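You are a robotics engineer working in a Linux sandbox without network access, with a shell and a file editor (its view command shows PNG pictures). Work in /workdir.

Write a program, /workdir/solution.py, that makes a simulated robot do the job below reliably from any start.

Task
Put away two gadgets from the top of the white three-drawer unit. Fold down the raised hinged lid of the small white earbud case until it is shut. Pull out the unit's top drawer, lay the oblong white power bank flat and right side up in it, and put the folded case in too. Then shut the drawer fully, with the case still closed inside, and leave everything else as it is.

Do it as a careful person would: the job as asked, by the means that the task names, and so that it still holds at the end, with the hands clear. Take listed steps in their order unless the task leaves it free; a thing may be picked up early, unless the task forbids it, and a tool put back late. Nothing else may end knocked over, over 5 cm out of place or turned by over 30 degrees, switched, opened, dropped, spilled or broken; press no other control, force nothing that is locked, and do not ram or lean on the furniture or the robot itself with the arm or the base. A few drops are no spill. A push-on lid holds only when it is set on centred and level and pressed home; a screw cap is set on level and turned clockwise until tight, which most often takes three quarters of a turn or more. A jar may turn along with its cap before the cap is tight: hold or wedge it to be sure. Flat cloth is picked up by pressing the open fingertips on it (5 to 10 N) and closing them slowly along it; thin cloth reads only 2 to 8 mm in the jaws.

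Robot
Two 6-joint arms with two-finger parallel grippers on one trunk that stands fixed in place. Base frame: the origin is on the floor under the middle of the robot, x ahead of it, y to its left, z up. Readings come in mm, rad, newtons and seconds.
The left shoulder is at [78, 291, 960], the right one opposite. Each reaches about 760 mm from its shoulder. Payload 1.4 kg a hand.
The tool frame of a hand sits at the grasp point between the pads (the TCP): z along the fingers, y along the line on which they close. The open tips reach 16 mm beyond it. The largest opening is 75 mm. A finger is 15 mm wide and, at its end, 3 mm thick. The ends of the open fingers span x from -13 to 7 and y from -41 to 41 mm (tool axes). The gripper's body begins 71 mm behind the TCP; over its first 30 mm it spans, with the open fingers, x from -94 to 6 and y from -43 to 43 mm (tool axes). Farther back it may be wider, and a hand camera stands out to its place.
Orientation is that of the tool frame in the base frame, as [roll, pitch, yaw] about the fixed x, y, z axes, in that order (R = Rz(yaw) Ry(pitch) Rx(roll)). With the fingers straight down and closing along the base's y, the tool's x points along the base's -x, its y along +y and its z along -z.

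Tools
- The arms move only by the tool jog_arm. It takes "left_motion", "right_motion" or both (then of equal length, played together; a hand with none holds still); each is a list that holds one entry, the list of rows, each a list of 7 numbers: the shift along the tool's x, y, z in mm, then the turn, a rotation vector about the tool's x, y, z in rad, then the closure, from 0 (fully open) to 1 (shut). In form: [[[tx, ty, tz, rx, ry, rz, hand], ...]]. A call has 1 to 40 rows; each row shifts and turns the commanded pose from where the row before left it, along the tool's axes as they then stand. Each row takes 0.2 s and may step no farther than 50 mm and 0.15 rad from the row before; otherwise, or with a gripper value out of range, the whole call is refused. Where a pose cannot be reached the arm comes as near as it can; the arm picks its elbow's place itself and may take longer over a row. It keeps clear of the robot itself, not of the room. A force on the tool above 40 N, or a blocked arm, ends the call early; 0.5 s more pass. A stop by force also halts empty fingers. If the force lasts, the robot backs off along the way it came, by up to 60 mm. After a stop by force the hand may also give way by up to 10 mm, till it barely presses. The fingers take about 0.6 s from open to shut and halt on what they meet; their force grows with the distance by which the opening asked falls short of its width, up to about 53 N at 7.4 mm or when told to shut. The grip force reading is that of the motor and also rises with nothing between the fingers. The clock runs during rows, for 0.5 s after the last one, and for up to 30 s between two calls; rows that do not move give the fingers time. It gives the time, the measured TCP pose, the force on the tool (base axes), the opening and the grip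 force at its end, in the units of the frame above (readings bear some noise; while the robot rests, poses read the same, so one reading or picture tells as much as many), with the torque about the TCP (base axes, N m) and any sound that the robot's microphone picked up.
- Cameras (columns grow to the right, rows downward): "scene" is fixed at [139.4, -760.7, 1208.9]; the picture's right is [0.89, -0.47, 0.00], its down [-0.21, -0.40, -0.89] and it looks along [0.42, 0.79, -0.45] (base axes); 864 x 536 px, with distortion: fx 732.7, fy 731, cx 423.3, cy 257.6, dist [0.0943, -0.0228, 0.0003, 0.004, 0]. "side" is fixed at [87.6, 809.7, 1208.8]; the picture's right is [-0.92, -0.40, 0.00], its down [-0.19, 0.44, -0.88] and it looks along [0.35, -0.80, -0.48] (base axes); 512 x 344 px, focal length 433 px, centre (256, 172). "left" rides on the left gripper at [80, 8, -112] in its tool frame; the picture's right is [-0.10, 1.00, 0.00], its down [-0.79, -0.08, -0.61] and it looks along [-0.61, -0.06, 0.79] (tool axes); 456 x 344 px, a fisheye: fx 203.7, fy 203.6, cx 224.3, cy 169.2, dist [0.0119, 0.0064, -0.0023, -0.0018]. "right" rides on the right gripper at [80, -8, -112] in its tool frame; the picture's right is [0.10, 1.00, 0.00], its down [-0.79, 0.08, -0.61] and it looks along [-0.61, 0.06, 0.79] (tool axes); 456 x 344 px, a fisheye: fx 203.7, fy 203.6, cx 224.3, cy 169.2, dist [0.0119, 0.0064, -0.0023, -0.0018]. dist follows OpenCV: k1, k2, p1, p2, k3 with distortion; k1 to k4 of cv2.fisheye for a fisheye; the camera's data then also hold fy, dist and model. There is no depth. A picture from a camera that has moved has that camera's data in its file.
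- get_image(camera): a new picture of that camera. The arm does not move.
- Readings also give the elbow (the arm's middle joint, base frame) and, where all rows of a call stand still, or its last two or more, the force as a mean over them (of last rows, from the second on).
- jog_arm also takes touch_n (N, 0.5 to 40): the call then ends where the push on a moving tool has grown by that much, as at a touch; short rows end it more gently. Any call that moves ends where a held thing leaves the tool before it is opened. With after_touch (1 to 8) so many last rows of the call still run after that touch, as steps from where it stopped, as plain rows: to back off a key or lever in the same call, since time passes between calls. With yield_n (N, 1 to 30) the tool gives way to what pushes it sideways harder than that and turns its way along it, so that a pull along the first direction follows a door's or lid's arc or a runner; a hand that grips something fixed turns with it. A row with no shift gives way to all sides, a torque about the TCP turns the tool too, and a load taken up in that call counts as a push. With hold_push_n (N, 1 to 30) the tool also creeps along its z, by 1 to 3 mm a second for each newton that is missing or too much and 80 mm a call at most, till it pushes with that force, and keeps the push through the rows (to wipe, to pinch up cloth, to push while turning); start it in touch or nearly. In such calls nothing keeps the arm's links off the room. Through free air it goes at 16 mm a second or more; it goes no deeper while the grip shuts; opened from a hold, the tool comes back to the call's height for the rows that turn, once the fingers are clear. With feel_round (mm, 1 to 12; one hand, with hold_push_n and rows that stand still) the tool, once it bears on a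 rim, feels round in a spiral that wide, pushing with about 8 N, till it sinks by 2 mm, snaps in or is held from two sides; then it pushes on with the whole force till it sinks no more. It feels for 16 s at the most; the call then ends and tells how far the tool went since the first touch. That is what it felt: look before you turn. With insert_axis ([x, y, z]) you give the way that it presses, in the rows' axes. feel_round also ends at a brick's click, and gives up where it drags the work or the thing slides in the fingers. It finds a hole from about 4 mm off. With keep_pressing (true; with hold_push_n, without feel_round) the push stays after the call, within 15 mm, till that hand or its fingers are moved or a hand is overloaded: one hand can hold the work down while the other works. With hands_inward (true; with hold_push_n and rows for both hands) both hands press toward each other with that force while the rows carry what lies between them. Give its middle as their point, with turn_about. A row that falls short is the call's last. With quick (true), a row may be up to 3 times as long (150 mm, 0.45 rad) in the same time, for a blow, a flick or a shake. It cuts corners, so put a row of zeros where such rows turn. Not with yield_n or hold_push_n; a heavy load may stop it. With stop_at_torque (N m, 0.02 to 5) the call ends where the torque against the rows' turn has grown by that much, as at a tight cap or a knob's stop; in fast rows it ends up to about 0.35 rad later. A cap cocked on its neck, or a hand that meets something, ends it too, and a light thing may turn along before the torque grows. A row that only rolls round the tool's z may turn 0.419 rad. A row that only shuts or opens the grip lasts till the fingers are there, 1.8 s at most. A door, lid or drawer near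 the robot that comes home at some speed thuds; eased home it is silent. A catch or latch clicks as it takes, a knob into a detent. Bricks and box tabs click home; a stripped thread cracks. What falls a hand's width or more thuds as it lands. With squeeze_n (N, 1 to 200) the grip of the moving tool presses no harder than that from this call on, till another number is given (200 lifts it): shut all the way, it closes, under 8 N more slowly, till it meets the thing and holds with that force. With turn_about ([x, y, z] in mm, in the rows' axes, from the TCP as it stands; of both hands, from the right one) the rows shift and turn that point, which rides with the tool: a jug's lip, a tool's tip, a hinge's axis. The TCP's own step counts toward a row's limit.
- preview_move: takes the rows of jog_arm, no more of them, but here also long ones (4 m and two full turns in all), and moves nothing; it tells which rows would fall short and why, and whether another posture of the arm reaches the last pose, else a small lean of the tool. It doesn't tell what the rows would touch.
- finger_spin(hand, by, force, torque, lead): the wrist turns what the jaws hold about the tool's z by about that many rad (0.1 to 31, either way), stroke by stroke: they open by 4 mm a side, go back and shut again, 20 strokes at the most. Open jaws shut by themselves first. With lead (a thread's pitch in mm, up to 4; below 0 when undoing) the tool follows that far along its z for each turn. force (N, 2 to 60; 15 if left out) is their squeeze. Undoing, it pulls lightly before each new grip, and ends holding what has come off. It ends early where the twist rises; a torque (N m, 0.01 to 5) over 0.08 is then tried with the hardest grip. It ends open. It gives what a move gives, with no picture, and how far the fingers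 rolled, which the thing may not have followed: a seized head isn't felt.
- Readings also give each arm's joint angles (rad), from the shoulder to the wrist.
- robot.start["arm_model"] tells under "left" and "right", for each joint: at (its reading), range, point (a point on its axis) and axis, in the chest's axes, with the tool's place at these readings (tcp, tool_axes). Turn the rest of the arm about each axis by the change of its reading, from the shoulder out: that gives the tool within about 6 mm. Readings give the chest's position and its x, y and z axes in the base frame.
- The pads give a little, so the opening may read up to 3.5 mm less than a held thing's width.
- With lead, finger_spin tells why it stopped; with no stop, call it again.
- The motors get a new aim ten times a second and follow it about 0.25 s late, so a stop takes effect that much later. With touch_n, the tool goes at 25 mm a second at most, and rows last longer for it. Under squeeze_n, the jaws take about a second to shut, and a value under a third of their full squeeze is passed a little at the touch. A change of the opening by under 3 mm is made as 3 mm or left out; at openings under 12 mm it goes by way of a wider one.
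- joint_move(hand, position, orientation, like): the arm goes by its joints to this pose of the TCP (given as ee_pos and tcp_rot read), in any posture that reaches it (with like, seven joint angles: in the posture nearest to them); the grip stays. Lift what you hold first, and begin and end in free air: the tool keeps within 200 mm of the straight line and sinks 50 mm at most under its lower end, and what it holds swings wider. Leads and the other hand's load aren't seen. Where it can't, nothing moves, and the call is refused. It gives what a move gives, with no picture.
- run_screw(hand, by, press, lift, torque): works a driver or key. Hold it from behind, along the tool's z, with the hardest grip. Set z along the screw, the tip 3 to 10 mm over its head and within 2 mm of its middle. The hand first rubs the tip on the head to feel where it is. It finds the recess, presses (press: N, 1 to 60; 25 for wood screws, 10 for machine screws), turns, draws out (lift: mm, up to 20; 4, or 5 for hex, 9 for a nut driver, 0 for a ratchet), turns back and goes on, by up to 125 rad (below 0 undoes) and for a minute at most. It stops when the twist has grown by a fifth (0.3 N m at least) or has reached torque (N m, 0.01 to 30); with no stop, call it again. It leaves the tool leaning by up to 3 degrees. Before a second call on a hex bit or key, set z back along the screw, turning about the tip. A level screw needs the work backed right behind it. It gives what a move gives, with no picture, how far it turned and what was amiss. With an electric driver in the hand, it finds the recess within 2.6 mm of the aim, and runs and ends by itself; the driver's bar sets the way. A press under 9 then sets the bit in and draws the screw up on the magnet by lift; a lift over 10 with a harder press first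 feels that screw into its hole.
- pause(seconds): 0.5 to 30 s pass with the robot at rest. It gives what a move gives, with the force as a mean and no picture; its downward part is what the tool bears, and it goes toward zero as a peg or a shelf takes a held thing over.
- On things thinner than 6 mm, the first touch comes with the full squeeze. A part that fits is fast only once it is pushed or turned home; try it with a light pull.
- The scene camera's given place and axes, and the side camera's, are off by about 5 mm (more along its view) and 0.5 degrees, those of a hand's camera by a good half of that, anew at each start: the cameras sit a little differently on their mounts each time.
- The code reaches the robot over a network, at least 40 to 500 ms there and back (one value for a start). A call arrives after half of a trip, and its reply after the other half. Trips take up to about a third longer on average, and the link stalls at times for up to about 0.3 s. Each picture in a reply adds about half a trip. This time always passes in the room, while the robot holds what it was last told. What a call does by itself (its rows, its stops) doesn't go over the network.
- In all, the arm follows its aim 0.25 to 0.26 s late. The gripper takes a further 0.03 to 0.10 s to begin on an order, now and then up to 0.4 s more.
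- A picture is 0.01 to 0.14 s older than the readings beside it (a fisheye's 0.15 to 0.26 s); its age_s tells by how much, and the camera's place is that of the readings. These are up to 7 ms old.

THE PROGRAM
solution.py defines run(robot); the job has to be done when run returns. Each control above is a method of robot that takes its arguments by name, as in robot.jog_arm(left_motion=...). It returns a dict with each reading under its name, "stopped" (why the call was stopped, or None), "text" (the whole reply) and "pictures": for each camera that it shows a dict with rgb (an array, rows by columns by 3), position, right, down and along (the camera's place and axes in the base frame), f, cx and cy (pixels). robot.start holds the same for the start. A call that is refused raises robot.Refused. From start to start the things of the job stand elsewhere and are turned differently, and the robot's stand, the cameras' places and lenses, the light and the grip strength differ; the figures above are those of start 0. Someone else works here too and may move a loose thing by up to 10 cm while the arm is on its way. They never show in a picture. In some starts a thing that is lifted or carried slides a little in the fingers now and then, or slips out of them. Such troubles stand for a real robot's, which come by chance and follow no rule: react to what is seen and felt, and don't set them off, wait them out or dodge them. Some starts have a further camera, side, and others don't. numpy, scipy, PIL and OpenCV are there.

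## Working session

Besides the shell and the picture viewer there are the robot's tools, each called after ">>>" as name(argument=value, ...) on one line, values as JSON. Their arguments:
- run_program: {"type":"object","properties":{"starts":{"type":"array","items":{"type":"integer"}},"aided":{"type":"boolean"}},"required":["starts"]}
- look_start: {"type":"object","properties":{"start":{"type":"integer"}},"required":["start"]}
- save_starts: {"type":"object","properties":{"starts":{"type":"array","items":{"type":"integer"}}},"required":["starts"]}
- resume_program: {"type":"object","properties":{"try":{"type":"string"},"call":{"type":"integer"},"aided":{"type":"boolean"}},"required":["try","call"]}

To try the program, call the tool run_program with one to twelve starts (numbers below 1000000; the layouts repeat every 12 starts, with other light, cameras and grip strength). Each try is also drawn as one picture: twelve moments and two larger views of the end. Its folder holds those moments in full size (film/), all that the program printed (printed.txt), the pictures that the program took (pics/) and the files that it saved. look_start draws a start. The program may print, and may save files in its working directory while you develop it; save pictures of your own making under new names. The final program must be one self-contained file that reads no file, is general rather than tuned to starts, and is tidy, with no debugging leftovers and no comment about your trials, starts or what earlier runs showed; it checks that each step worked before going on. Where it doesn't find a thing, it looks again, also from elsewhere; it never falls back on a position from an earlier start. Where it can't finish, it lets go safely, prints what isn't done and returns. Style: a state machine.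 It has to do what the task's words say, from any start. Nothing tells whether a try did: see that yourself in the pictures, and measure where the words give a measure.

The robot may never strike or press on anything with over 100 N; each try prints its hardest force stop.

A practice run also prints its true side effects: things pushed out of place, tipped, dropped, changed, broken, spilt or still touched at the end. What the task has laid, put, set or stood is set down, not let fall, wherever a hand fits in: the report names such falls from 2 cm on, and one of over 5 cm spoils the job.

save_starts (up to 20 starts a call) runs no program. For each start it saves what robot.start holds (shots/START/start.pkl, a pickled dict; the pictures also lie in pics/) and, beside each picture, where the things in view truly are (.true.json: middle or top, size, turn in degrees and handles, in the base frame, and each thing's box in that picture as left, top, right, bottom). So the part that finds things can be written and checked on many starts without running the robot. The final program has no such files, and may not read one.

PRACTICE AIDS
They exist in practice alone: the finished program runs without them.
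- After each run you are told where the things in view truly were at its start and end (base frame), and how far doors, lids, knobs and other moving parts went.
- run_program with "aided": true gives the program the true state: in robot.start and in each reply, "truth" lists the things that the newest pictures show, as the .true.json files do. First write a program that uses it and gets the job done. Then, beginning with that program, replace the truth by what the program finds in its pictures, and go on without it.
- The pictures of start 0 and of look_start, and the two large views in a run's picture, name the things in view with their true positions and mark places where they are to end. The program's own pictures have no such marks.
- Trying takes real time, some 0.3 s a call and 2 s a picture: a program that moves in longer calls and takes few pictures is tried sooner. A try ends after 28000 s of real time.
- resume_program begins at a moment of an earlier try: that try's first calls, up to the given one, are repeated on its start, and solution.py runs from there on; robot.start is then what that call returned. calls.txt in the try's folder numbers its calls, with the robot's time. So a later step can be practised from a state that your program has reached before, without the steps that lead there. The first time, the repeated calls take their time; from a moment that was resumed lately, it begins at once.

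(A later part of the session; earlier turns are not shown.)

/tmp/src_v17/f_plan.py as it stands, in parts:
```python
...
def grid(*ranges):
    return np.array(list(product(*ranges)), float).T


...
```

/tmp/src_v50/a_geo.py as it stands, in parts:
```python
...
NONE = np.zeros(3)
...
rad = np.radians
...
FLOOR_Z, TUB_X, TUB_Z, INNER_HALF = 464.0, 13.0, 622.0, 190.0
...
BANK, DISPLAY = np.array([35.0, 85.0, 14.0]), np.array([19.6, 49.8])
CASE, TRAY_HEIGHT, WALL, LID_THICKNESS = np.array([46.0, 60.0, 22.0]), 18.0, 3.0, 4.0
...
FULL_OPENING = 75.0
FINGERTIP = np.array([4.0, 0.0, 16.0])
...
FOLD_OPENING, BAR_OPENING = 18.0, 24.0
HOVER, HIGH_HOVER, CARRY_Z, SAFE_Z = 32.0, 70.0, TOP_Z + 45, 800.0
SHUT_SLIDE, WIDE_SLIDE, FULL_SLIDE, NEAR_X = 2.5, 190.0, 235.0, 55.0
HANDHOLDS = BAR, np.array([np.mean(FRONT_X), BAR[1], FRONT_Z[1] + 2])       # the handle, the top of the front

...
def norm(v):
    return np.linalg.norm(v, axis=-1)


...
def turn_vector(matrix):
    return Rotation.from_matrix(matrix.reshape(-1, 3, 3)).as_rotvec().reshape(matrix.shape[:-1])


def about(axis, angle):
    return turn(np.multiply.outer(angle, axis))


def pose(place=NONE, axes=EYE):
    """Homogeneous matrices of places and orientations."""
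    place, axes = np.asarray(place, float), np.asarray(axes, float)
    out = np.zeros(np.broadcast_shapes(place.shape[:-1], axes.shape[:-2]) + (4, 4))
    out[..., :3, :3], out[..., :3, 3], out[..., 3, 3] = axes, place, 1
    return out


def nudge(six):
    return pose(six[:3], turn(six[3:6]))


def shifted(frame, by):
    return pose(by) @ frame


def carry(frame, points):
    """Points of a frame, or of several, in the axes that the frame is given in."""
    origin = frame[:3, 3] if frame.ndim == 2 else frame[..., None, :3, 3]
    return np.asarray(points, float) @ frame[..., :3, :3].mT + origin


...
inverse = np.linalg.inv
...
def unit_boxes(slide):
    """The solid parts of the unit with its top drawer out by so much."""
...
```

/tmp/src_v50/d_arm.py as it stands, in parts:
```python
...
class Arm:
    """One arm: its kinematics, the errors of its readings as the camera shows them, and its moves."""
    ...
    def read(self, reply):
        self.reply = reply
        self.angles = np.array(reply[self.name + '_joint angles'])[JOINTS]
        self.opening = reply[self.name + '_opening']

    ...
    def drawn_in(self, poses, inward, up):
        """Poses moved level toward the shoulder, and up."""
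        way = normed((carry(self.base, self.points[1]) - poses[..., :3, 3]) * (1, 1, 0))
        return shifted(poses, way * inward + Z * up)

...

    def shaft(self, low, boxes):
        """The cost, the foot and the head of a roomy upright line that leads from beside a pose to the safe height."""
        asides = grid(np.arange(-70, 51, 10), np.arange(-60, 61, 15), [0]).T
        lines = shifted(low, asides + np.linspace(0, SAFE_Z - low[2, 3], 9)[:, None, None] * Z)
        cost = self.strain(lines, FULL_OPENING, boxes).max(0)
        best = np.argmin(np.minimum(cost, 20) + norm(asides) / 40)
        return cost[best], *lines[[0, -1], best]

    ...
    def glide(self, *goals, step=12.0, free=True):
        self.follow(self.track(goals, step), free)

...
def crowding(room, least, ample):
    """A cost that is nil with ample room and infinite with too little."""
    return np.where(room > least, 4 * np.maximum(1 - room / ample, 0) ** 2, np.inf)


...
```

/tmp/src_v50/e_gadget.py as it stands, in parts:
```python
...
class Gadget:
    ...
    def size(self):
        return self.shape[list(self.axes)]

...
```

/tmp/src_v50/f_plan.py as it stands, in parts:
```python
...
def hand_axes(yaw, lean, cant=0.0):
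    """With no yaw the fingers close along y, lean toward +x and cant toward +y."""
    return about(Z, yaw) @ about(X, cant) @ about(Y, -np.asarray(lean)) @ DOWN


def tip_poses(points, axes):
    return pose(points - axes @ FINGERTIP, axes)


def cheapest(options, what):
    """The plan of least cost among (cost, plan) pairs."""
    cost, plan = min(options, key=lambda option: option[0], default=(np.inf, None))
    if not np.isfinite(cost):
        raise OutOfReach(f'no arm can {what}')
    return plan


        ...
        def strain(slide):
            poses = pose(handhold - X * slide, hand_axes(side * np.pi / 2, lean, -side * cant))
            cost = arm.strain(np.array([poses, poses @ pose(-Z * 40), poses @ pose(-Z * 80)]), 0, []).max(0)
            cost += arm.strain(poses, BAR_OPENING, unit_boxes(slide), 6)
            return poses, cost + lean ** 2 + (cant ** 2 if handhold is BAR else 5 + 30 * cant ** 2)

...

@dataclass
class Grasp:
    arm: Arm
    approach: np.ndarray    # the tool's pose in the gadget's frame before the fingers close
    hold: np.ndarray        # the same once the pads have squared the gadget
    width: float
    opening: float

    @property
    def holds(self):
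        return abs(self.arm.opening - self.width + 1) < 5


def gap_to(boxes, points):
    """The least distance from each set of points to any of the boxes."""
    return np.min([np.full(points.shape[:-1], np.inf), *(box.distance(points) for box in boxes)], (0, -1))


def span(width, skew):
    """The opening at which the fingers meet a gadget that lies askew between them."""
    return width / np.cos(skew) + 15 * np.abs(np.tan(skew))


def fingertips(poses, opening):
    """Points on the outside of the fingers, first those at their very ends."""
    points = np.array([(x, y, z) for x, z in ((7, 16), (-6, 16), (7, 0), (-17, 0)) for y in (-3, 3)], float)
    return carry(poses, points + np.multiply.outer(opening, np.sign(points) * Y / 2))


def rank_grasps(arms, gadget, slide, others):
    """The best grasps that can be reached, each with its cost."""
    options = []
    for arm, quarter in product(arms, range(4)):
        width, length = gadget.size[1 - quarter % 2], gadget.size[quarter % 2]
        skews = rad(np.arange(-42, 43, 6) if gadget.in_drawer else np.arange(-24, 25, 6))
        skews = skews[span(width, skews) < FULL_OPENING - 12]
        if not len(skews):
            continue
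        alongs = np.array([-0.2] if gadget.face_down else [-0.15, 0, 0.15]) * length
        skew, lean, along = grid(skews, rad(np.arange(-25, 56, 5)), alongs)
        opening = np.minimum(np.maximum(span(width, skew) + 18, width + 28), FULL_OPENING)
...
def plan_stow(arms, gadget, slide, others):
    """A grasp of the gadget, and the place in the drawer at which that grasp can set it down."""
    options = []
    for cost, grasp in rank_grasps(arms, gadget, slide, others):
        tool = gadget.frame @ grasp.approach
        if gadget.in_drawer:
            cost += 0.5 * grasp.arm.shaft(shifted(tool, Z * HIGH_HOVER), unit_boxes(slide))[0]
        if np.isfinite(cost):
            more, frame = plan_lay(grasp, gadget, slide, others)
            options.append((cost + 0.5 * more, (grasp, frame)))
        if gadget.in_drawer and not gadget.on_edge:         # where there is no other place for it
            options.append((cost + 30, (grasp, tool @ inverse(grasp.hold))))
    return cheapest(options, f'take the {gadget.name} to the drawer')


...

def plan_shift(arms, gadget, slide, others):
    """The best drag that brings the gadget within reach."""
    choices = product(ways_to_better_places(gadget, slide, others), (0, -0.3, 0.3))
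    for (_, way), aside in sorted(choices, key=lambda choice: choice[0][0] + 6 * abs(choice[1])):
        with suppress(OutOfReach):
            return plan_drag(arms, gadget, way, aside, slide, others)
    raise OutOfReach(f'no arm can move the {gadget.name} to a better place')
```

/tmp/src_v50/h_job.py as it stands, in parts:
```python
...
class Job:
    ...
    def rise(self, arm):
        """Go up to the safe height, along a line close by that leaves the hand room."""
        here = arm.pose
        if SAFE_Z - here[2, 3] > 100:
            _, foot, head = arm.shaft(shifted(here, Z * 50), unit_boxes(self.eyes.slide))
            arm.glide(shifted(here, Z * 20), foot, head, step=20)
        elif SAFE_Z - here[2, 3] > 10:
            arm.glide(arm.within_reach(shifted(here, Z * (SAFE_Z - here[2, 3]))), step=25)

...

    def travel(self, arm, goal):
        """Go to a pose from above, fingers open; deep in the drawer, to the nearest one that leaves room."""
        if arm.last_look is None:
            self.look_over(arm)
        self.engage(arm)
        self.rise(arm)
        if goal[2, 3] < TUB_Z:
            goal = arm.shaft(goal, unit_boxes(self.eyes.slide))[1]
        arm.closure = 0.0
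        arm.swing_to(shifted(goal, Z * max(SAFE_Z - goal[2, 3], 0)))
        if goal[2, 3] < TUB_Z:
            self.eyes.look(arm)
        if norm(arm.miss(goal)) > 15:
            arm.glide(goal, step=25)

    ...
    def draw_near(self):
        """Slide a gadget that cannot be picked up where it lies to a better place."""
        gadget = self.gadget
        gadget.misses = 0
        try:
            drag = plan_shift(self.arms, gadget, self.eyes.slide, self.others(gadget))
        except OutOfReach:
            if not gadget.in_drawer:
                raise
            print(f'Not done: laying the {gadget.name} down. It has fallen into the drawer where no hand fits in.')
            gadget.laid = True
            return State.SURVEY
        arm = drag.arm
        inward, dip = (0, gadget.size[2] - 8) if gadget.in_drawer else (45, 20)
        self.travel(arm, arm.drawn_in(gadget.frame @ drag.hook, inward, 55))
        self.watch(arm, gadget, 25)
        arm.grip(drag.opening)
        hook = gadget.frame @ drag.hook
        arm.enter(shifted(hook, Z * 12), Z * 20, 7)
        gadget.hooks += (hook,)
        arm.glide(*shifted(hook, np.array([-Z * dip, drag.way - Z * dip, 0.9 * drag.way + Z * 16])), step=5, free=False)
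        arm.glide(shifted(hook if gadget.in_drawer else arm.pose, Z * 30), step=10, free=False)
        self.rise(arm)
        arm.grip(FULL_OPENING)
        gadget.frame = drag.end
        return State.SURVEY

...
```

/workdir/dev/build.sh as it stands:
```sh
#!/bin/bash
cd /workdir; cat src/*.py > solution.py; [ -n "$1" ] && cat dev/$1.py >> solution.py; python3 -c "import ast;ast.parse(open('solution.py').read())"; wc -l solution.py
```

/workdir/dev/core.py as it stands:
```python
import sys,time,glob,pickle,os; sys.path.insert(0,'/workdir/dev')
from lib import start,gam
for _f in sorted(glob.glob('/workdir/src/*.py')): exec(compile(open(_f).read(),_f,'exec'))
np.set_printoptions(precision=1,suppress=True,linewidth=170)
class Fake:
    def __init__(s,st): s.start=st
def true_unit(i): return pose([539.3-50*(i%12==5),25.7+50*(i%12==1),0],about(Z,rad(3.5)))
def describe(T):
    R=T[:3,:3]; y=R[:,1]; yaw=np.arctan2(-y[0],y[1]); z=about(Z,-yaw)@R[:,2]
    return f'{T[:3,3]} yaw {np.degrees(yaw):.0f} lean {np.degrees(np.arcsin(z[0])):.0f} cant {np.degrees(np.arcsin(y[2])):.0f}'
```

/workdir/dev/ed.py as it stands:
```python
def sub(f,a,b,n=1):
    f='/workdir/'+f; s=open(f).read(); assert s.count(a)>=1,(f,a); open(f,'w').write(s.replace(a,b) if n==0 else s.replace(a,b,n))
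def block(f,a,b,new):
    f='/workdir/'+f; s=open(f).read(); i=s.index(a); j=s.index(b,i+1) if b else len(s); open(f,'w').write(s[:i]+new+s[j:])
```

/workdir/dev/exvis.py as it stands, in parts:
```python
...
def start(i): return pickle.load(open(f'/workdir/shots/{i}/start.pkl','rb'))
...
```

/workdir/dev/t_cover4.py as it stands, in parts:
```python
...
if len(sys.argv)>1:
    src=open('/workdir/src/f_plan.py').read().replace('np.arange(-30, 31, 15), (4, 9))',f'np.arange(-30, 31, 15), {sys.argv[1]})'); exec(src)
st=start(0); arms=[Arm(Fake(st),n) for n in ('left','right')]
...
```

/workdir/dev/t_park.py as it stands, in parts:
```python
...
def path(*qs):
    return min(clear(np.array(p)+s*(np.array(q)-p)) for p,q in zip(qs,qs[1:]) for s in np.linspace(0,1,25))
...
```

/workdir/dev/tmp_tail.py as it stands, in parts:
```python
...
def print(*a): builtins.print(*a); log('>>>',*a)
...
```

```bash
cd /workdir && python3 - <<'E'
import sys; sys.path.insert(0,'dev')
from ed import *
block('src/f_plan.py','@dataclass\nclass Drag:','def plan_shift','''@dataclass
class Drag:
    arm: Arm
    opening: float
    hook: np.ndarray        # the tool's pose in the gadget's frame, the fingertips over its rear edge
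    last: np.ndarray        # the tool's pose in that same frame at the end of the way
    way: np.ndarray
    end: np.ndarray         # the gadget's frame afterwards


def rank_hooks(gadget, rear, lever, boxes):
    """The hand's opening, and for each way to lay the fingertips on the gadget: its cost, their place, the angles."""
    reach = np.abs(rear @ gadget.frame[:3, :3]) @ gadget.size
    if gadget.in_drawer:
        opening, on_top = 0.0, np.linspace(12 - reach, -12, 3)
        ranges = np.arange(-165, 181, 15), np.arange(-20, 51, 10), np.arange(-30, 31, 5), (*on_top, 6)
    else:
        opening = FOLD_OPENING
        ranges = np.arange(-90, 91, 15), np.arange(10, 51, 5), [0], (-18, -10, -4, 3, 10)
    yaw, lean, cant, beyond = grid(*map(rad, ranges[:3]), ranges[3])
    middle, axes = carry(gadget.frame, Z * (gadget.size[2] - 6)), hand_axes(yaw, lean, cant)
    foremost = (fingertips(tip_poses(NONE, axes), opening)[:, :4] @ rear).min(1)
    tips = middle + lever + np.outer(reach / 2 + beyond - foremost, rear)
    poses = tip_poses(tips, axes)
    cost = crowding(gap_to(boxes, fingertips(poses, opening)), 2, 5) + lean ** 2 + cant ** 2
    cost -= np.maximum(beyond, -18) / 3 + 2 * np.cos(yaw - np.arctan2(rear[1], rear[0])) * (opening > 0)
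    barred = gadget.in_drawer & (beyond < 0) & (lean > rad(35))         # so steep, the fingertips skid on its top
    for hook in gadget.hooks:
        step = inverse(hook) @ poses
        barred |= (norm(step[:, :3, 3]) < 25) & (norm(turn_vector(step[:, :3, :3])) < 0.4)
    return opening, np.where(barred, np.inf, cost), tips, np.array([yaw, lean, cant])


def plan_drag(arms, gadget, way, aside, slide, others):
    """How to slide the gadget along the way, pushing so far off its middle, to where it can be stowed."""
    across = np.abs(way @ gadget.frame[:3, :2]).argmax()
    rear = -np.sign(way @ gadget.frame[:3, across]) * gadget.frame[:3, across]
    lever = aside * gadget.size[1 - across] * np.cross(Z, rear)
    spin = np.clip(np.cross(lever, way) / (lever @ lever + 24 ** 2), -0.8, 0.8)
    end = shifted(gadget.frame @ nudge(np.r_[NONE, spin]), way - np.cross(spin, lever))
    boxes, local, options = unit_boxes(slide) + others, inverse(gadget.frame), []
    opening, costs, tips, angles = rank_hooks(gadget, rear, lever, boxes)
    hooks = tip_poses(tips, hand_axes(*angles))
    for arm in arms:
        best = np.argsort(costs + arm.strain(hooks, opening, boxes, 18))[:300]
        for righted in (0, 0.5, 1) if gadget.in_drawer else [0]:        # away from a wall the hand need not lean
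            first, halfway, last = (
                tip_poses(tips[best] + share * way, hand_axes(*angles[:, best] * (1 - share * righted * (Y + Z))[:, None]))
                for share in (0, 0.5, 1))
            stages = np.array([shifted(first, Z * 30), first, halfway, last, shifted(last, Z * 16)])
            cost = costs[best] + arm.strain(stages, opening, boxes, 18).max(0) + righted
            k = cost.argmin()
            if gadget.in_drawer and np.isfinite(cost[k]):
                cost += arm.shaft(shifted(first[k], Z * 55), boxes)[0]
            options.append((cost[k], Drag(arm, opening, local @ first[k], local @ last[k], way, end)))
    drag = cheapest(options, f'reach behind the {gadget.name}')
    plan_stow(arms, replace(gadget, frame=end), slide, others)
    return drag


''')
sub('src/h_job.py','''        hook = gadget.frame @ drag.hook
''','''        hook, last = gadget.frame @ drag.hook, gadget.frame @ drag.last
''')
sub('src/h_job.py','''        arm.glide(*shifted(hook, np.array([-Z * dip, drag.way - Z * dip, 0.9 * drag.way + Z * 16])), step=5, free=False)
''','''        arm.glide(shifted(hook, -Z * dip), shifted(last, -Z * dip), shifted(last, Z * 16 - 0.1 * drag.way),
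                  step=5, free=False)
''')
E
cat > dev/t_walls.py <<'E'
exec(open('/workdir/dev/core.py').read())
if os.environ.get('OLD'): exec(open('/tmp/src_v50/f_plan.py').read())
st=start(0); arms=[Arm(Fake(st),n) for n in ('left','right')]
for a in arms: a.base=inverse(true_unit(int(os.environ.get('LAY',0))))
slide=229; wall=TUB_X-slide
case=Gadget('case',CASE,pose((47,-70,700)))
S=[('f',y,0) for y in (-140,-110,-75,-30,20,75,110,140)]+[('f',y,a) for y,a in ((-120,40),(-60,-40),(0,90),(60,40),(120,-40),(-130,90))]+[(s,x,90) for s in 'rl' for x in (-160,-110,-60)]
part=int(sys.argv[1]); pick=eval(sys.argv[2]) if len(sys.argv)>2 else range(len(S))
for i in list(pick)[part::2]:
    w,u,yaw=S[i]
    g=Gadget('g',BANK,pose((0,0,464),about(Z,rad(yaw))),fallen=True,face_down=bool(i%2==0))
    ext=carry(g.frame,g.corners).max(0)+2
    g.frame[:2,3]={'f':(wall+ext[0],u),'r':(u,-INNER_HALF+ext[1]),'l':(u,INNER_HALF-ext[1])}[w]
    others=[case.box]; t=time.time()
    try: gr,f=plan_stow(arms,g,slide,others); r='stow '+gr.arm.name+describe(g.frame@gr.approach)
    except OutOfReach:
        try: d=plan_shift(arms,g,slide,others); r=f'drag {d.arm.name} {d.way} {describe(g.frame@d.hook)} -> {describe(g.frame@d.last)[-24:] if hasattr(d,"last") else ""} on {carry(d.hook,FINGERTIP)}'
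        except OutOfReach: r='none'
    print(i,w,u,yaw,'down'*g.face_down,r,round(time.time()-t),flush=True)
E
export OMP_NUM_THREADS=1 OPENBLAS_NUM_THREADS=1; (timeout 560 python3 dev/t_walls.py 0 > /tmp/w0.txt 2>&1 &  timeout 560 python3 dev/t_walls.py 1 > /tmp/w1.txt 2>&1; wait); sort -n /tmp/w0.txt /tmp/w1.txt
```

```text
0 f -140 0 down none 66
1 f -110 0  drag left [ 62. 110.   0.] [-191.1  -77.6  486.9] yaw -90 lean 30 cant -20 ->  ] yaw -90 lean 0 cant 0 on [ 0.  27.9  8. ] 5
2 f -75 0 down none 62
3 f -30 0  none 63
4 f 20 0 down none 60
5 f 75 0  drag left [62.  0.  0.] [-193.8   71.   487. ] yaw -90 lean 0 cant -20 ->  yaw -90 lean 0 cant -10 on [-2.8 -0.   8. ] 5
6 f 110 0 down drag left [  62. -110.    0.] [-181.    85.9  487.5] yaw 75 lean -0 cant 15 -> 8.] yaw 75 lean 0 cant 0 on [ 10.5 -26.9   8. ] 25
7 f 140 0  none 63
8 f -120 40 down drag right [58.8 70.   0. ] [-175.1 -122.6  487.4] yaw -75 lean 20 cant -20 ->  ] yaw -75 lean 0 cant 0 on [-8.9 -0.   8. ] 16
9 f -60 -40  stow left[-161.4  -42.5  479.8] yaw 62 lean -25 cant 0 1
10 f 0 90 down drag left [77.  0.  0.] [-147.     1.7  488.2] yaw -90 lean 20 cant 10 ->  yaw -90 lean 20 cant 10 on [  0.  -27.4   8. ] 8
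11 f 60 40  stow right[-162.6   42.8  480.7] yaw -68 lean -20 cant 0 1
12 f 120 -40 down drag left [ 58.8 -70.    0. ] [-175.1  122.6  487.4] yaw 75 lean 20 cant 20 -> . ] yaw 75 lean 0 cant 0 on [-8.9  0.   8. ] 15
13 f -130 90  drag left [ 57. 130.   0.] [-170.3 -145.7  485.3] yaw -90 lean 50 cant -5 ->  yaw -90 lean 50 cant -5 on [-25.4   0.    8. ] 11
14 r -160 90 down none 65
15 r -110 90  none 65
16 r -60 90 down none 70
17 l -160 90  none 68
18 l -110 90 down none 70
19 l -60 90  none 70
```

```bash
cd /workdir && cat > dev/t_dbg.py <<'E'
exec(open('/workdir/dev/core.py').read())
st=start(0); arms=[Arm(Fake(st),n) for n in ('left','right')]
for a in arms: a.base=inverse(true_unit(0))
slide=229; wall=TUB_X-slide
case=Gadget('case',CASE,pose((47,-70,700))); boxes=unit_boxes(slide)+[case.box]
for name,p,yaw,rear,way in [('f-75',(wall+19.5,-75),0,-X,X*62),('f-30',(wall+19.5,-30),0,-X,X*62),('f20',(wall+19.5,20),0,-X,X*62),('r-110',(-110,-170.5),90,-Y,Y*95),('l-110',(-110,170.5),90,Y,-Y*95),('l-60',(-60,170.5),90,Y,-Y*95)]:
    g=Gadget('g',BANK,pose((*p,464),about(Z,rad(yaw))),fallen=True)
    opening,costs,tips,angles=rank_hooks(g,rear,NONE,boxes)
    hooks=tip_poses(tips,hand_axes(*angles)); print(name)
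    for arm in arms:
        s0=arm.strain(hooks,opening,boxes,18); c=costs+s0; best=np.argsort(c)[:min(4,np.isfinite(c).sum())]
        print(' ',arm.name,'finite',np.isfinite(c).sum())
        for k in best:
            last=tip_poses(tips[k]+way,hand_axes(angles[0,k],0,0))
            up=arm.strain(np.array([shifted(hooks[k],Z*h) for h in (30,55,100,150,200,250,310)]),0,boxes,18)
            print('   ',np.degrees(angles[:,k]).round(),tips[k],f'c {costs[k]:.1f} s0 {s0[k]:.1f} up',up,'last',arm.strain(last[None],0,boxes,18),'shaft',arm.shaft(shifted(hooks[k],Z*55),boxes)[0])
E
python3 dev/t_dbg.py
```

```text
f-75
  left finite 2
    [-90.  30. -20.] [-195.5  -75.   472. ] c 6.4 s0 1.4 up [0.9 0.8 0.  0.  0.  0.  0. ] last [inf] shaft 1.3891437025310032
    [-90.  30. -25.] [-206.8  -75.   472. ] c 4.5 s0 4.1 up [1.6 1.5 0.6 0.  0.  0.  0. ] last [inf] shaft inf
  right finite 8
    [-75.   0. -20.] [-196.3  -75.   472. ] c 6.1 s0 0.3 up [0.2 0.  0.  0.  0.  0.  0. ] last [0.6] shaft inf
    [-90.   0. -25.] [-204.7  -75.   472. ] c 4.2 s0 2.4 up [2.4 2.2 2.1 2.  2.  2.  2. ] last [inf] shaft inf
    [-75.   0. -20.] [-201.8  -75.   472. ] c 6.0 s0 1.1 up [1.1 0.6 0.1 0.  0.  0.  0. ] last [0.6] shaft inf
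    [-75.   0. -25.] [-207.2  -75.   472. ] c 4.2 s0 3.3 up [0.5 0.3 0.3 0.  0.  0.  0.3] last [0.6] shaft inf
f-30
  left finite 25
    [-90.  30. -30.] [-207.1  -30.   472. ] c 4.5 s0 1.3 up [0.2 0.2 0.2 0.  0.  0.  0. ] last [inf] shaft inf
    [-90.  30. -25.] [-206.8  -30.   472. ] c 4.5 s0 1.5 up [1.5 1.5 0.6 0.  0.  0.  0. ] last [inf] shaft inf
    [-75.  20. -30.] [-208.6  -30.   472. ] c 4.7 s0 1.6 up [1.2 1.2 0.6 0.  0.  0.  0. ] last [inf] shaft inf
    [-105.   30.  -20.] [-204.9  -30.   472. ] c 4.4 s0 2.0 up [0.8 0.6 0.3 0.  0.  0.  0. ] last [inf] shaft 2.9797698294759334
  right finite 23
    [-75. -20. -20.] [-206.  -30.  472.] c 4.5 s0 1.2 up [0.8 0.8 0.3 0.  0.  0.  0. ] last [0.3] shaft inf
    [-75. -10. -20.] [-206.7  -30.   472. ] c 4.2 s0 1.9 up [1.5 1.2 0.7 0.1 0.1 0.1 0.1] last [0.4] shaft inf
    [105.  30.  20.] [-204.9  -30.   472. ] c 4.4 s0 1.8 up [0.8 0.6 0.3 0.  0.  0.  0. ] last [2.8] shaft inf
    [90. 20. 20.] [-195.  -30.  472.] c 6.2 s0 0.5 up [0.4 0.2 0.  0.  0.  0.  0. ] last [inf] shaft inf
f20
  left finite 55
    [-105.   30.  -25.] [-204.7   20.   472. ] c 4.5 s0 0.1 up [0. 0. 0. 0. 0. 0. 0.] last [1.3] shaft inf
    [ 75. -10.  25.] [-206.5   20.   472. ] c 4.2 s0 0.6 up [0.6 0.6 0.6 0.5 0.5 0.5 0.5] last [1.3] shaft inf
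    [ 75. -20.  25.] [-205.7   20.   472. ] c 4.6 s0 0.5 up [0.2 0.2 0.2 0.2 0.2 0.2 0.2] last [1.3] shaft inf
    [-90.  20. -25.] [-206.2   20.   472. ] c 4.3 s0 0.8 up [0.8 0.6 0.3 0.  0.  0.  0. ] last [0.6] shaft inf
  right finite 8
    [90. 30. 20.] [-195.5   20.   472. ] c 6.4 s0 1.0 up [0.9 0.8 0.  0.  0.  0.  0. ] last [inf] shaft inf
    [90. 30. 25.] [-206.8   20.   472. ] c 4.5 s0 3.1 up [1.5 1.5 0.6 0.  0.  0.  0. ] last [inf] shaft inf
    [-75. -20. -15.] [-195.4   20.   472. ] c 6.4 s0 1.4 up [0.9 0.9 0.5 0.5 0.5 0.5 0.5] last [1.4] shaft inf
    [-75. -20. -15.] [-200.9   20.   472. ] c 6.2 s0 2.1 up [2.1 2.  0.7 0.6 0.6 0.6 0.6] last [1.4] shaft inf
r-110
  left finite 0
  right finite 2
    [135. -20.  20.] [-110.  -178.3  472. ] c 6.3 s0 2.6 up [1.6 1.6 0.  0.  0.  0.  0. ] last [0.7] shaft inf
    [135. -20.  20.] [-110.  -172.8  472. ] c 6.5 s0 3.3 up [1.5 1.5 0.  0.  0.  0.  0. ] last [0.7] shaft inf
l-110
  left finite 12
    [-135.  -20.  -25.] [-110.   183.5  472. ] c 5.1 s0 1.4 up [0.5 0.5 0.1 0.  0.  0.  0. ] last [0.7] shaft inf
    [-150.  -10.  -30.] [-110.   182.4  472. ] c 4.4 s0 2.2 up [2.2 3.6 inf 1.8 1.8 1.8 1.8] last [inf] shaft inf
    [-135.  -20.  -20.] [-110.   178.3  472. ] c 6.3 s0 1.6 up [1.5 1.5 0.  0.  0.  0.  0. ] last [0.7] shaft inf
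    [-150.  -10.  -25.] [-110.   182.6  472. ] c 4.5 s0 3.5 up [3.5 4.1 inf 2.4 2.4 2.4 2.4] last [inf] shaft inf
  right finite 0
l-60
  left finite 2
    [-135.  -20.  -15.] [-60.  173.1 472. ] c 6.4 s0 2.0 up [inf inf inf  0.  0.  0.  0.] last [inf] shaft 1.357408388435662
    [-150.  -20.  -25.] [-60.  170.8 472. ] c 6.6 s0 2.9 up [3.7 inf inf 2.9 2.9 2.9 2.9] last [4.5] shaft inf
  right finite 0
```

```bash
cd /workdir && python3 - <<'E'
import sys; sys.path.insert(0,'dev')
from ed import *
sub('src/d_arm.py','def shaft(self, low, boxes):','def shaft(self, low, opening, boxes):')
sub('src/d_arm.py','cost = self.strain(lines, FULL_OPENING, boxes).max(0)','cost = self.strain(lines, opening, boxes).max(0)')
sub('src/f_plan.py','shifted(tool, Z * HIGH_HOVER), unit_boxes(slide))[0]','shifted(tool, Z * HIGH_HOVER), FULL_OPENING, unit_boxes(slide))[0]')
block('src/f_plan.py','        for righted in (0, 0.5, 1) if','    drag = cheapest','''        for righting in RIGHTINGS[:None if gadget.in_drawer else 1]:
            first, halfway, last = (
                tip_poses(tips[best] + share * way, hand_axes(*(angles[best] * (1 - share * righting)).T))
                for share in (0, 0.5, 1))
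            stages = np.array([shifted(first, Z * 30), first, halfway, last, shifted(last, Z * 16)])
            cost = costs[best] + arm.strain(stages, opening, boxes, 18).max(0) + righting.sum() / 2
            k = cost.argmin()
            if gadget.in_drawer and np.isfinite(cost[k]):
                cost += arm.shaft(shifted(first[k], Z * 55), opening, boxes)[0]
            options.append((cost[k], Drag(arm, opening, local @ first[k], local @ last[k], way, end)))
''')
sub('src/f_plan.py','np.array([yaw, lean, cant])','np.c_[yaw, lean, cant]')
sub('src/f_plan.py','hooks = tip_poses(tips, hand_axes(*angles))','hooks = tip_poses(tips, hand_axes(*angles.T))')
sub('src/a_geo.py','''HANDHOLDS =''','''RIGHTINGS = np.array([NONE, Z / 2, Z, Y + Z])       # shares of yaw, lean and cant that a hand gives up in a drag
HANDHOLDS =''')
sub('src/h_job.py','arm.shaft(shifted(here, Z * 50), unit_boxes(self.eyes.slide))','arm.shaft(shifted(here, Z * 50), arm.opening, unit_boxes(self.eyes.slide))')
sub('src/h_job.py','''    def travel(self, arm, goal):
        """Go to a pose from above, fingers open; deep in the drawer, to the nearest one that leaves room."""''','''    def travel(self, arm, goal, opening=FULL_OPENING):
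        """Go to a pose from above; deep in the drawer, to the nearest one that leaves room."""''')
sub('src/h_job.py','''arm.shaft(goal, unit_boxes(self.eyes.slide))[1]
        arm.closure = 0.0''','''arm.shaft(goal, opening, unit_boxes(self.eyes.slide))[1]
        arm.closure = 1 - opening / FULL_OPENING''')
sub('src/h_job.py','''        inward, dip = (0, gadget.size[2] - 8) if gadget.in_drawer else (45, 20)
        self.travel(arm, arm.drawn_in(gadget.frame @ drag.hook, inward, 55))''','''        inward, opening, dip = (0, drag.opening, gadget.size[2] - 8) if gadget.in_drawer else (45, FULL_OPENING, 20)
        self.travel(arm, arm.drawn_in(gadget.frame @ drag.hook, inward, 55), opening)''')
E
grep -n "shaft(" src/*.py
export OMP_NUM_THREADS=1 OPENBLAS_NUM_THREADS=1; (timeout 560 python3 dev/t_walls.py 0 > /tmp/w0.txt 2>&1 &  timeout 560 python3 dev/t_walls.py 1 > /tmp/w1.txt 2>&1; wait); sort -n /tmp/w0.txt /tmp/w1.txt
```

```text
src/d_arm.py:124:    def shaft(self, low, opening, boxes):
src/f_plan.py:153:            cost += 0.5 * grasp.arm.shaft(shifted(tool, Z * HIGH_HOVER), FULL_OPENING, unit_boxes(slide))[0]
src/f_plan.py:246:                cost += arm.shaft(shifted(first[k], Z * 55), opening, boxes)[0]
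src/h_job.py:73:            _, foot, head = arm.shaft(shifted(here, Z * 50), arm.opening, unit_boxes(self.eyes.slide))
src/h_job.py:99:            goal = arm.shaft(goal, opening, unit_boxes(self.eyes.slide))[1]
0 f -140 0 down none 88
1 f -110 0  drag right [ 62. 110.   0.] [-190.2  -85.6  487. ] yaw -75 lean -0 cant -20 ->  ] yaw -75 lean 0 cant 0 on [ 0.  26.9  8. ] 6
2 f -75 0 down drag right [62.  0.  0.] [-190.   -77.4  487. ] yaw -75 lean -0 cant -20 ->  ] yaw -75 lean 0 cant 0 on [ 0.2 -0.   8. ] 5
3 f -30 0  drag left [62.  5.  0.] [-200.1  -25.5  486.4] yaw -90 lean 30 cant -25 -> yaw -90 lean 30 cant -12 on [-10.3  -0.    8. ] 6
4 f 20 0 down drag left [62.  5.  0.] [-199.2   21.7  486.9] yaw -90 lean 20 cant -25 ->  ] yaw -90 lean 0 cant 0 on [-9.7 -0.   8. ] 5
5 f 75 0  drag left [62.  0.  0.] [-199.6   77.1  486.5] yaw 75 lean 0 cant 25 -> . ] yaw 75 lean 0 cant 0 on [-10.7   0.    8. ] 6
6 f 110 0 down drag left [  62. -110.    0.] [-190.2   85.6  487. ] yaw 75 lean -0 cant 20 -> . ] yaw 75 lean 0 cant 0 on [  0.  -26.9   8. ] 5
7 f 140 0  drag left [  62. -140.    0.] [-179.7  109.4  486.9] yaw 75 lean 20 cant 25 -> . ] yaw 75 lean 0 cant 0 on [ 10.5 -27.2   8. ] 37
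8 f -120 40 down drag left [78.8 95.   0. ] [-168.9 -113.2  487.3] yaw -75 lean 30 cant -15 -> ] yaw -75 lean 30 cant 0 on [2.1 0.  8. ] 10
9 f -60 -40  stow left[-161.4  -42.5  479.8] yaw 62 lean -25 cant 0 1
10 f 0 90 down drag left [77.  0.  0.] [-199.2    4.5  485.7] yaw -90 lean 30 cant -30 -> ] yaw -90 lean 30 cant 0 on [-0.  35.6  8. ] 10
11 f 60 40  stow right[-162.6   42.8  480.7] yaw -68 lean -20 cant 0 1
12 f 120 -40 down drag left [ 78.8 -95.    0. ] [-175.1  122.6  487.4] yaw 75 lean 20 cant 20 -> 4] yaw 75 lean 20 cant 0 on [-8.9  0.   8. ] 11
13 f -130 90  drag left [ 57. 130.   0.] [-170.3 -145.7  485.3] yaw -90 lean 50 cant -5 ->  yaw -90 lean 50 cant -5 on [-25.4   0.    8. ] 15
14 r -160 90 down none 84
15 r -110 90  drag right [ -4.5 145.5   0. ] [-113.2 -168.5  484.8] yaw 135 lean -20 cant 20 ->  ] yaw 135 lean 0 cant 0 on [-7.8  0.   8. ] 14
16 r -60 90 down drag right [-14.5 120.5   0. ] [ -89.5 -164.   485.2] yaw 135 lean -20 cant 15 ->  ] yaw 135 lean 0 cant 0 on [-2.6 25.5  8. ] 52
17 l -160 90  none 88
18 l -110 90 down drag left [  -4.5 -145.5    0. ] [-112.4  172.9  484.4] yaw -135 lean -20 cant -25 -> ] yaw -135 lean 0 cant 0 on [13.  0.  8.] 13
19 l -60 90  drag left [ -14.5 -195.5    0. ] [-90.6 172.2 484.4] yaw -150 lean -20 cant -25 -> ] yaw -150 lean 0 cant 0 on [11.3 25.5  8. ] 65
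```

```bash
cd /workdir && cat dev/inj_fallen.py; cat dev/tail.py dev/inj_fallen.py > dev/tmp_tail.py; dev/build.sh tmp_tail
```

```text
def inject(job):
    job.case.lid=0; job.robot.get_image(camera='scene'); T=job.robot.T
    if T['earbud case']['centre'][2]<600: job.case.fallen=True; job.bank.laid=True
    else: job.bank.fallen=True
    def fu(views):
        job.robot.tru(job.bank)
        for a in job.arms: a.base=inverse(job.robot.U)
    job.eyes.find_unit=fu
1703 solution.py
```

>>> resume_program(try="051_start78", call=178, aided=true)

```text
start 78: the program ran to its end; ended at 2783 s after 672 calls; force stops 0; side effects: none; picture: runs/052_start78/film.png
truly, at the start (base frame, mm): earbud case lid middle [619.0, -40.0, 741.0], turned to 100.0 degrees (shut 0.0, open 100.0); white unit top drawer middle [625.0, 31.0, 531.0], slid to 12.0 (shut 0.0, open 240.0); white power bank middle [600.0, 80.0, 707.0], turned -90.0 degrees; white unit top drawer top [688.0, 35.0, 464.0], turned -87.0 degrees; earbud case middle [590.0, -40.0, 709.0], turned -90.0 degrees; microphone arm lower link middle [671.0, -211.0, 990.0], turned to -0.0 degrees (shut -10.0, open 25.0); microphone arm swivel middle [665.0, -209.0, 788.0], turned to 0.0 degrees (shut -50.0, open 35.0)
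truly, at the end (base frame, mm): earbud case lid middle [588.0, -9.0, 721.0], turned to -0.0 degrees (shut 0.0, open 100.0); white unit top drawer middle [405.0, 18.0, 531.0], slid to 233.3 (shut 0.0, open 240.0); white power bank middle [459.0, -79.0, 471.0], turned -57.0 degrees; white unit top drawer top [467.0, 22.0, 464.0], turned -87.0 degrees; earbud case middle [588.0, -9.0, 709.0], turned -89.0 degrees; microphone arm lower link middle [671.0, -211.0, 990.0], turned to -0.0 degrees (shut -10.0, open 25.0); microphone arm swivel middle [665.0, -209.0, 788.0], turned to 0.0 degrees (shut -50.0, open 35.0); headphone plug middle [734.0, -426.0, 765.0], turned -88.0 degrees
truly, parts that move: earbud case lid turns from 0 (shut) to 100 (open) degrees: 100 at the start, -0 to 100 on the way, -0 at the end; white unit top drawer slides from 0 (shut) to 240 (open) mm: 12 at the start, 12 to 235.6 on the way, 233.3 at the end; microphone arm lower link turns from -10 (shut) to 25 (open) degrees: -0 at the start, -0 to -0 on the way, -0 at the end; microphone arm swivel turns from -50 (shut) to 35 (open) degrees: 0 at the start, 0 to 0 on the way, 0 at the end; audio interface dim key slides from 0 (shut) to 2 (open) mm: -0 at the start, -0 to -0 on the way, -0 at the end; audio interface low cut key slides from 0 (shut) to 2 (open) mm: -0 at the start, -0 to -0 on the way, -0 at the end; audio interface mute key slides from 0 (shut) to 2 (open) mm: -0 at the start, -0 to -0 on the way, -0 at the end; audio interface phantom key slides from 0 (shut) to 2 (open) mm: -0 at the start, -0 to -0 on the way, -0 at the end
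DRAW_NEAR: the power bank is not where it was
DRAW_NEAR: the right hand does not get to its place
PICK: the power bank is not where it was
PICK: the power bank is not where it was
TURN_OVER: the left arm was stopped: stopped in row 9 (left hand): the held thing left the tool; the commanded pose is now the measured one
PICK: the power bank is not where it was
PICK: the power bank is not where it was
PICK: the right hand does not get to its place
PICK: the power bank is not where it was
PICK: the power bank is not where it was
PICK: the earbud case is not where it was
PICK: the right hand does not get to its place
PICK: the right hand does not get to its place
PICK: the earbud case is not where it was
Not done: laying the earbud case in the drawer, shutting the drawer fully.
```

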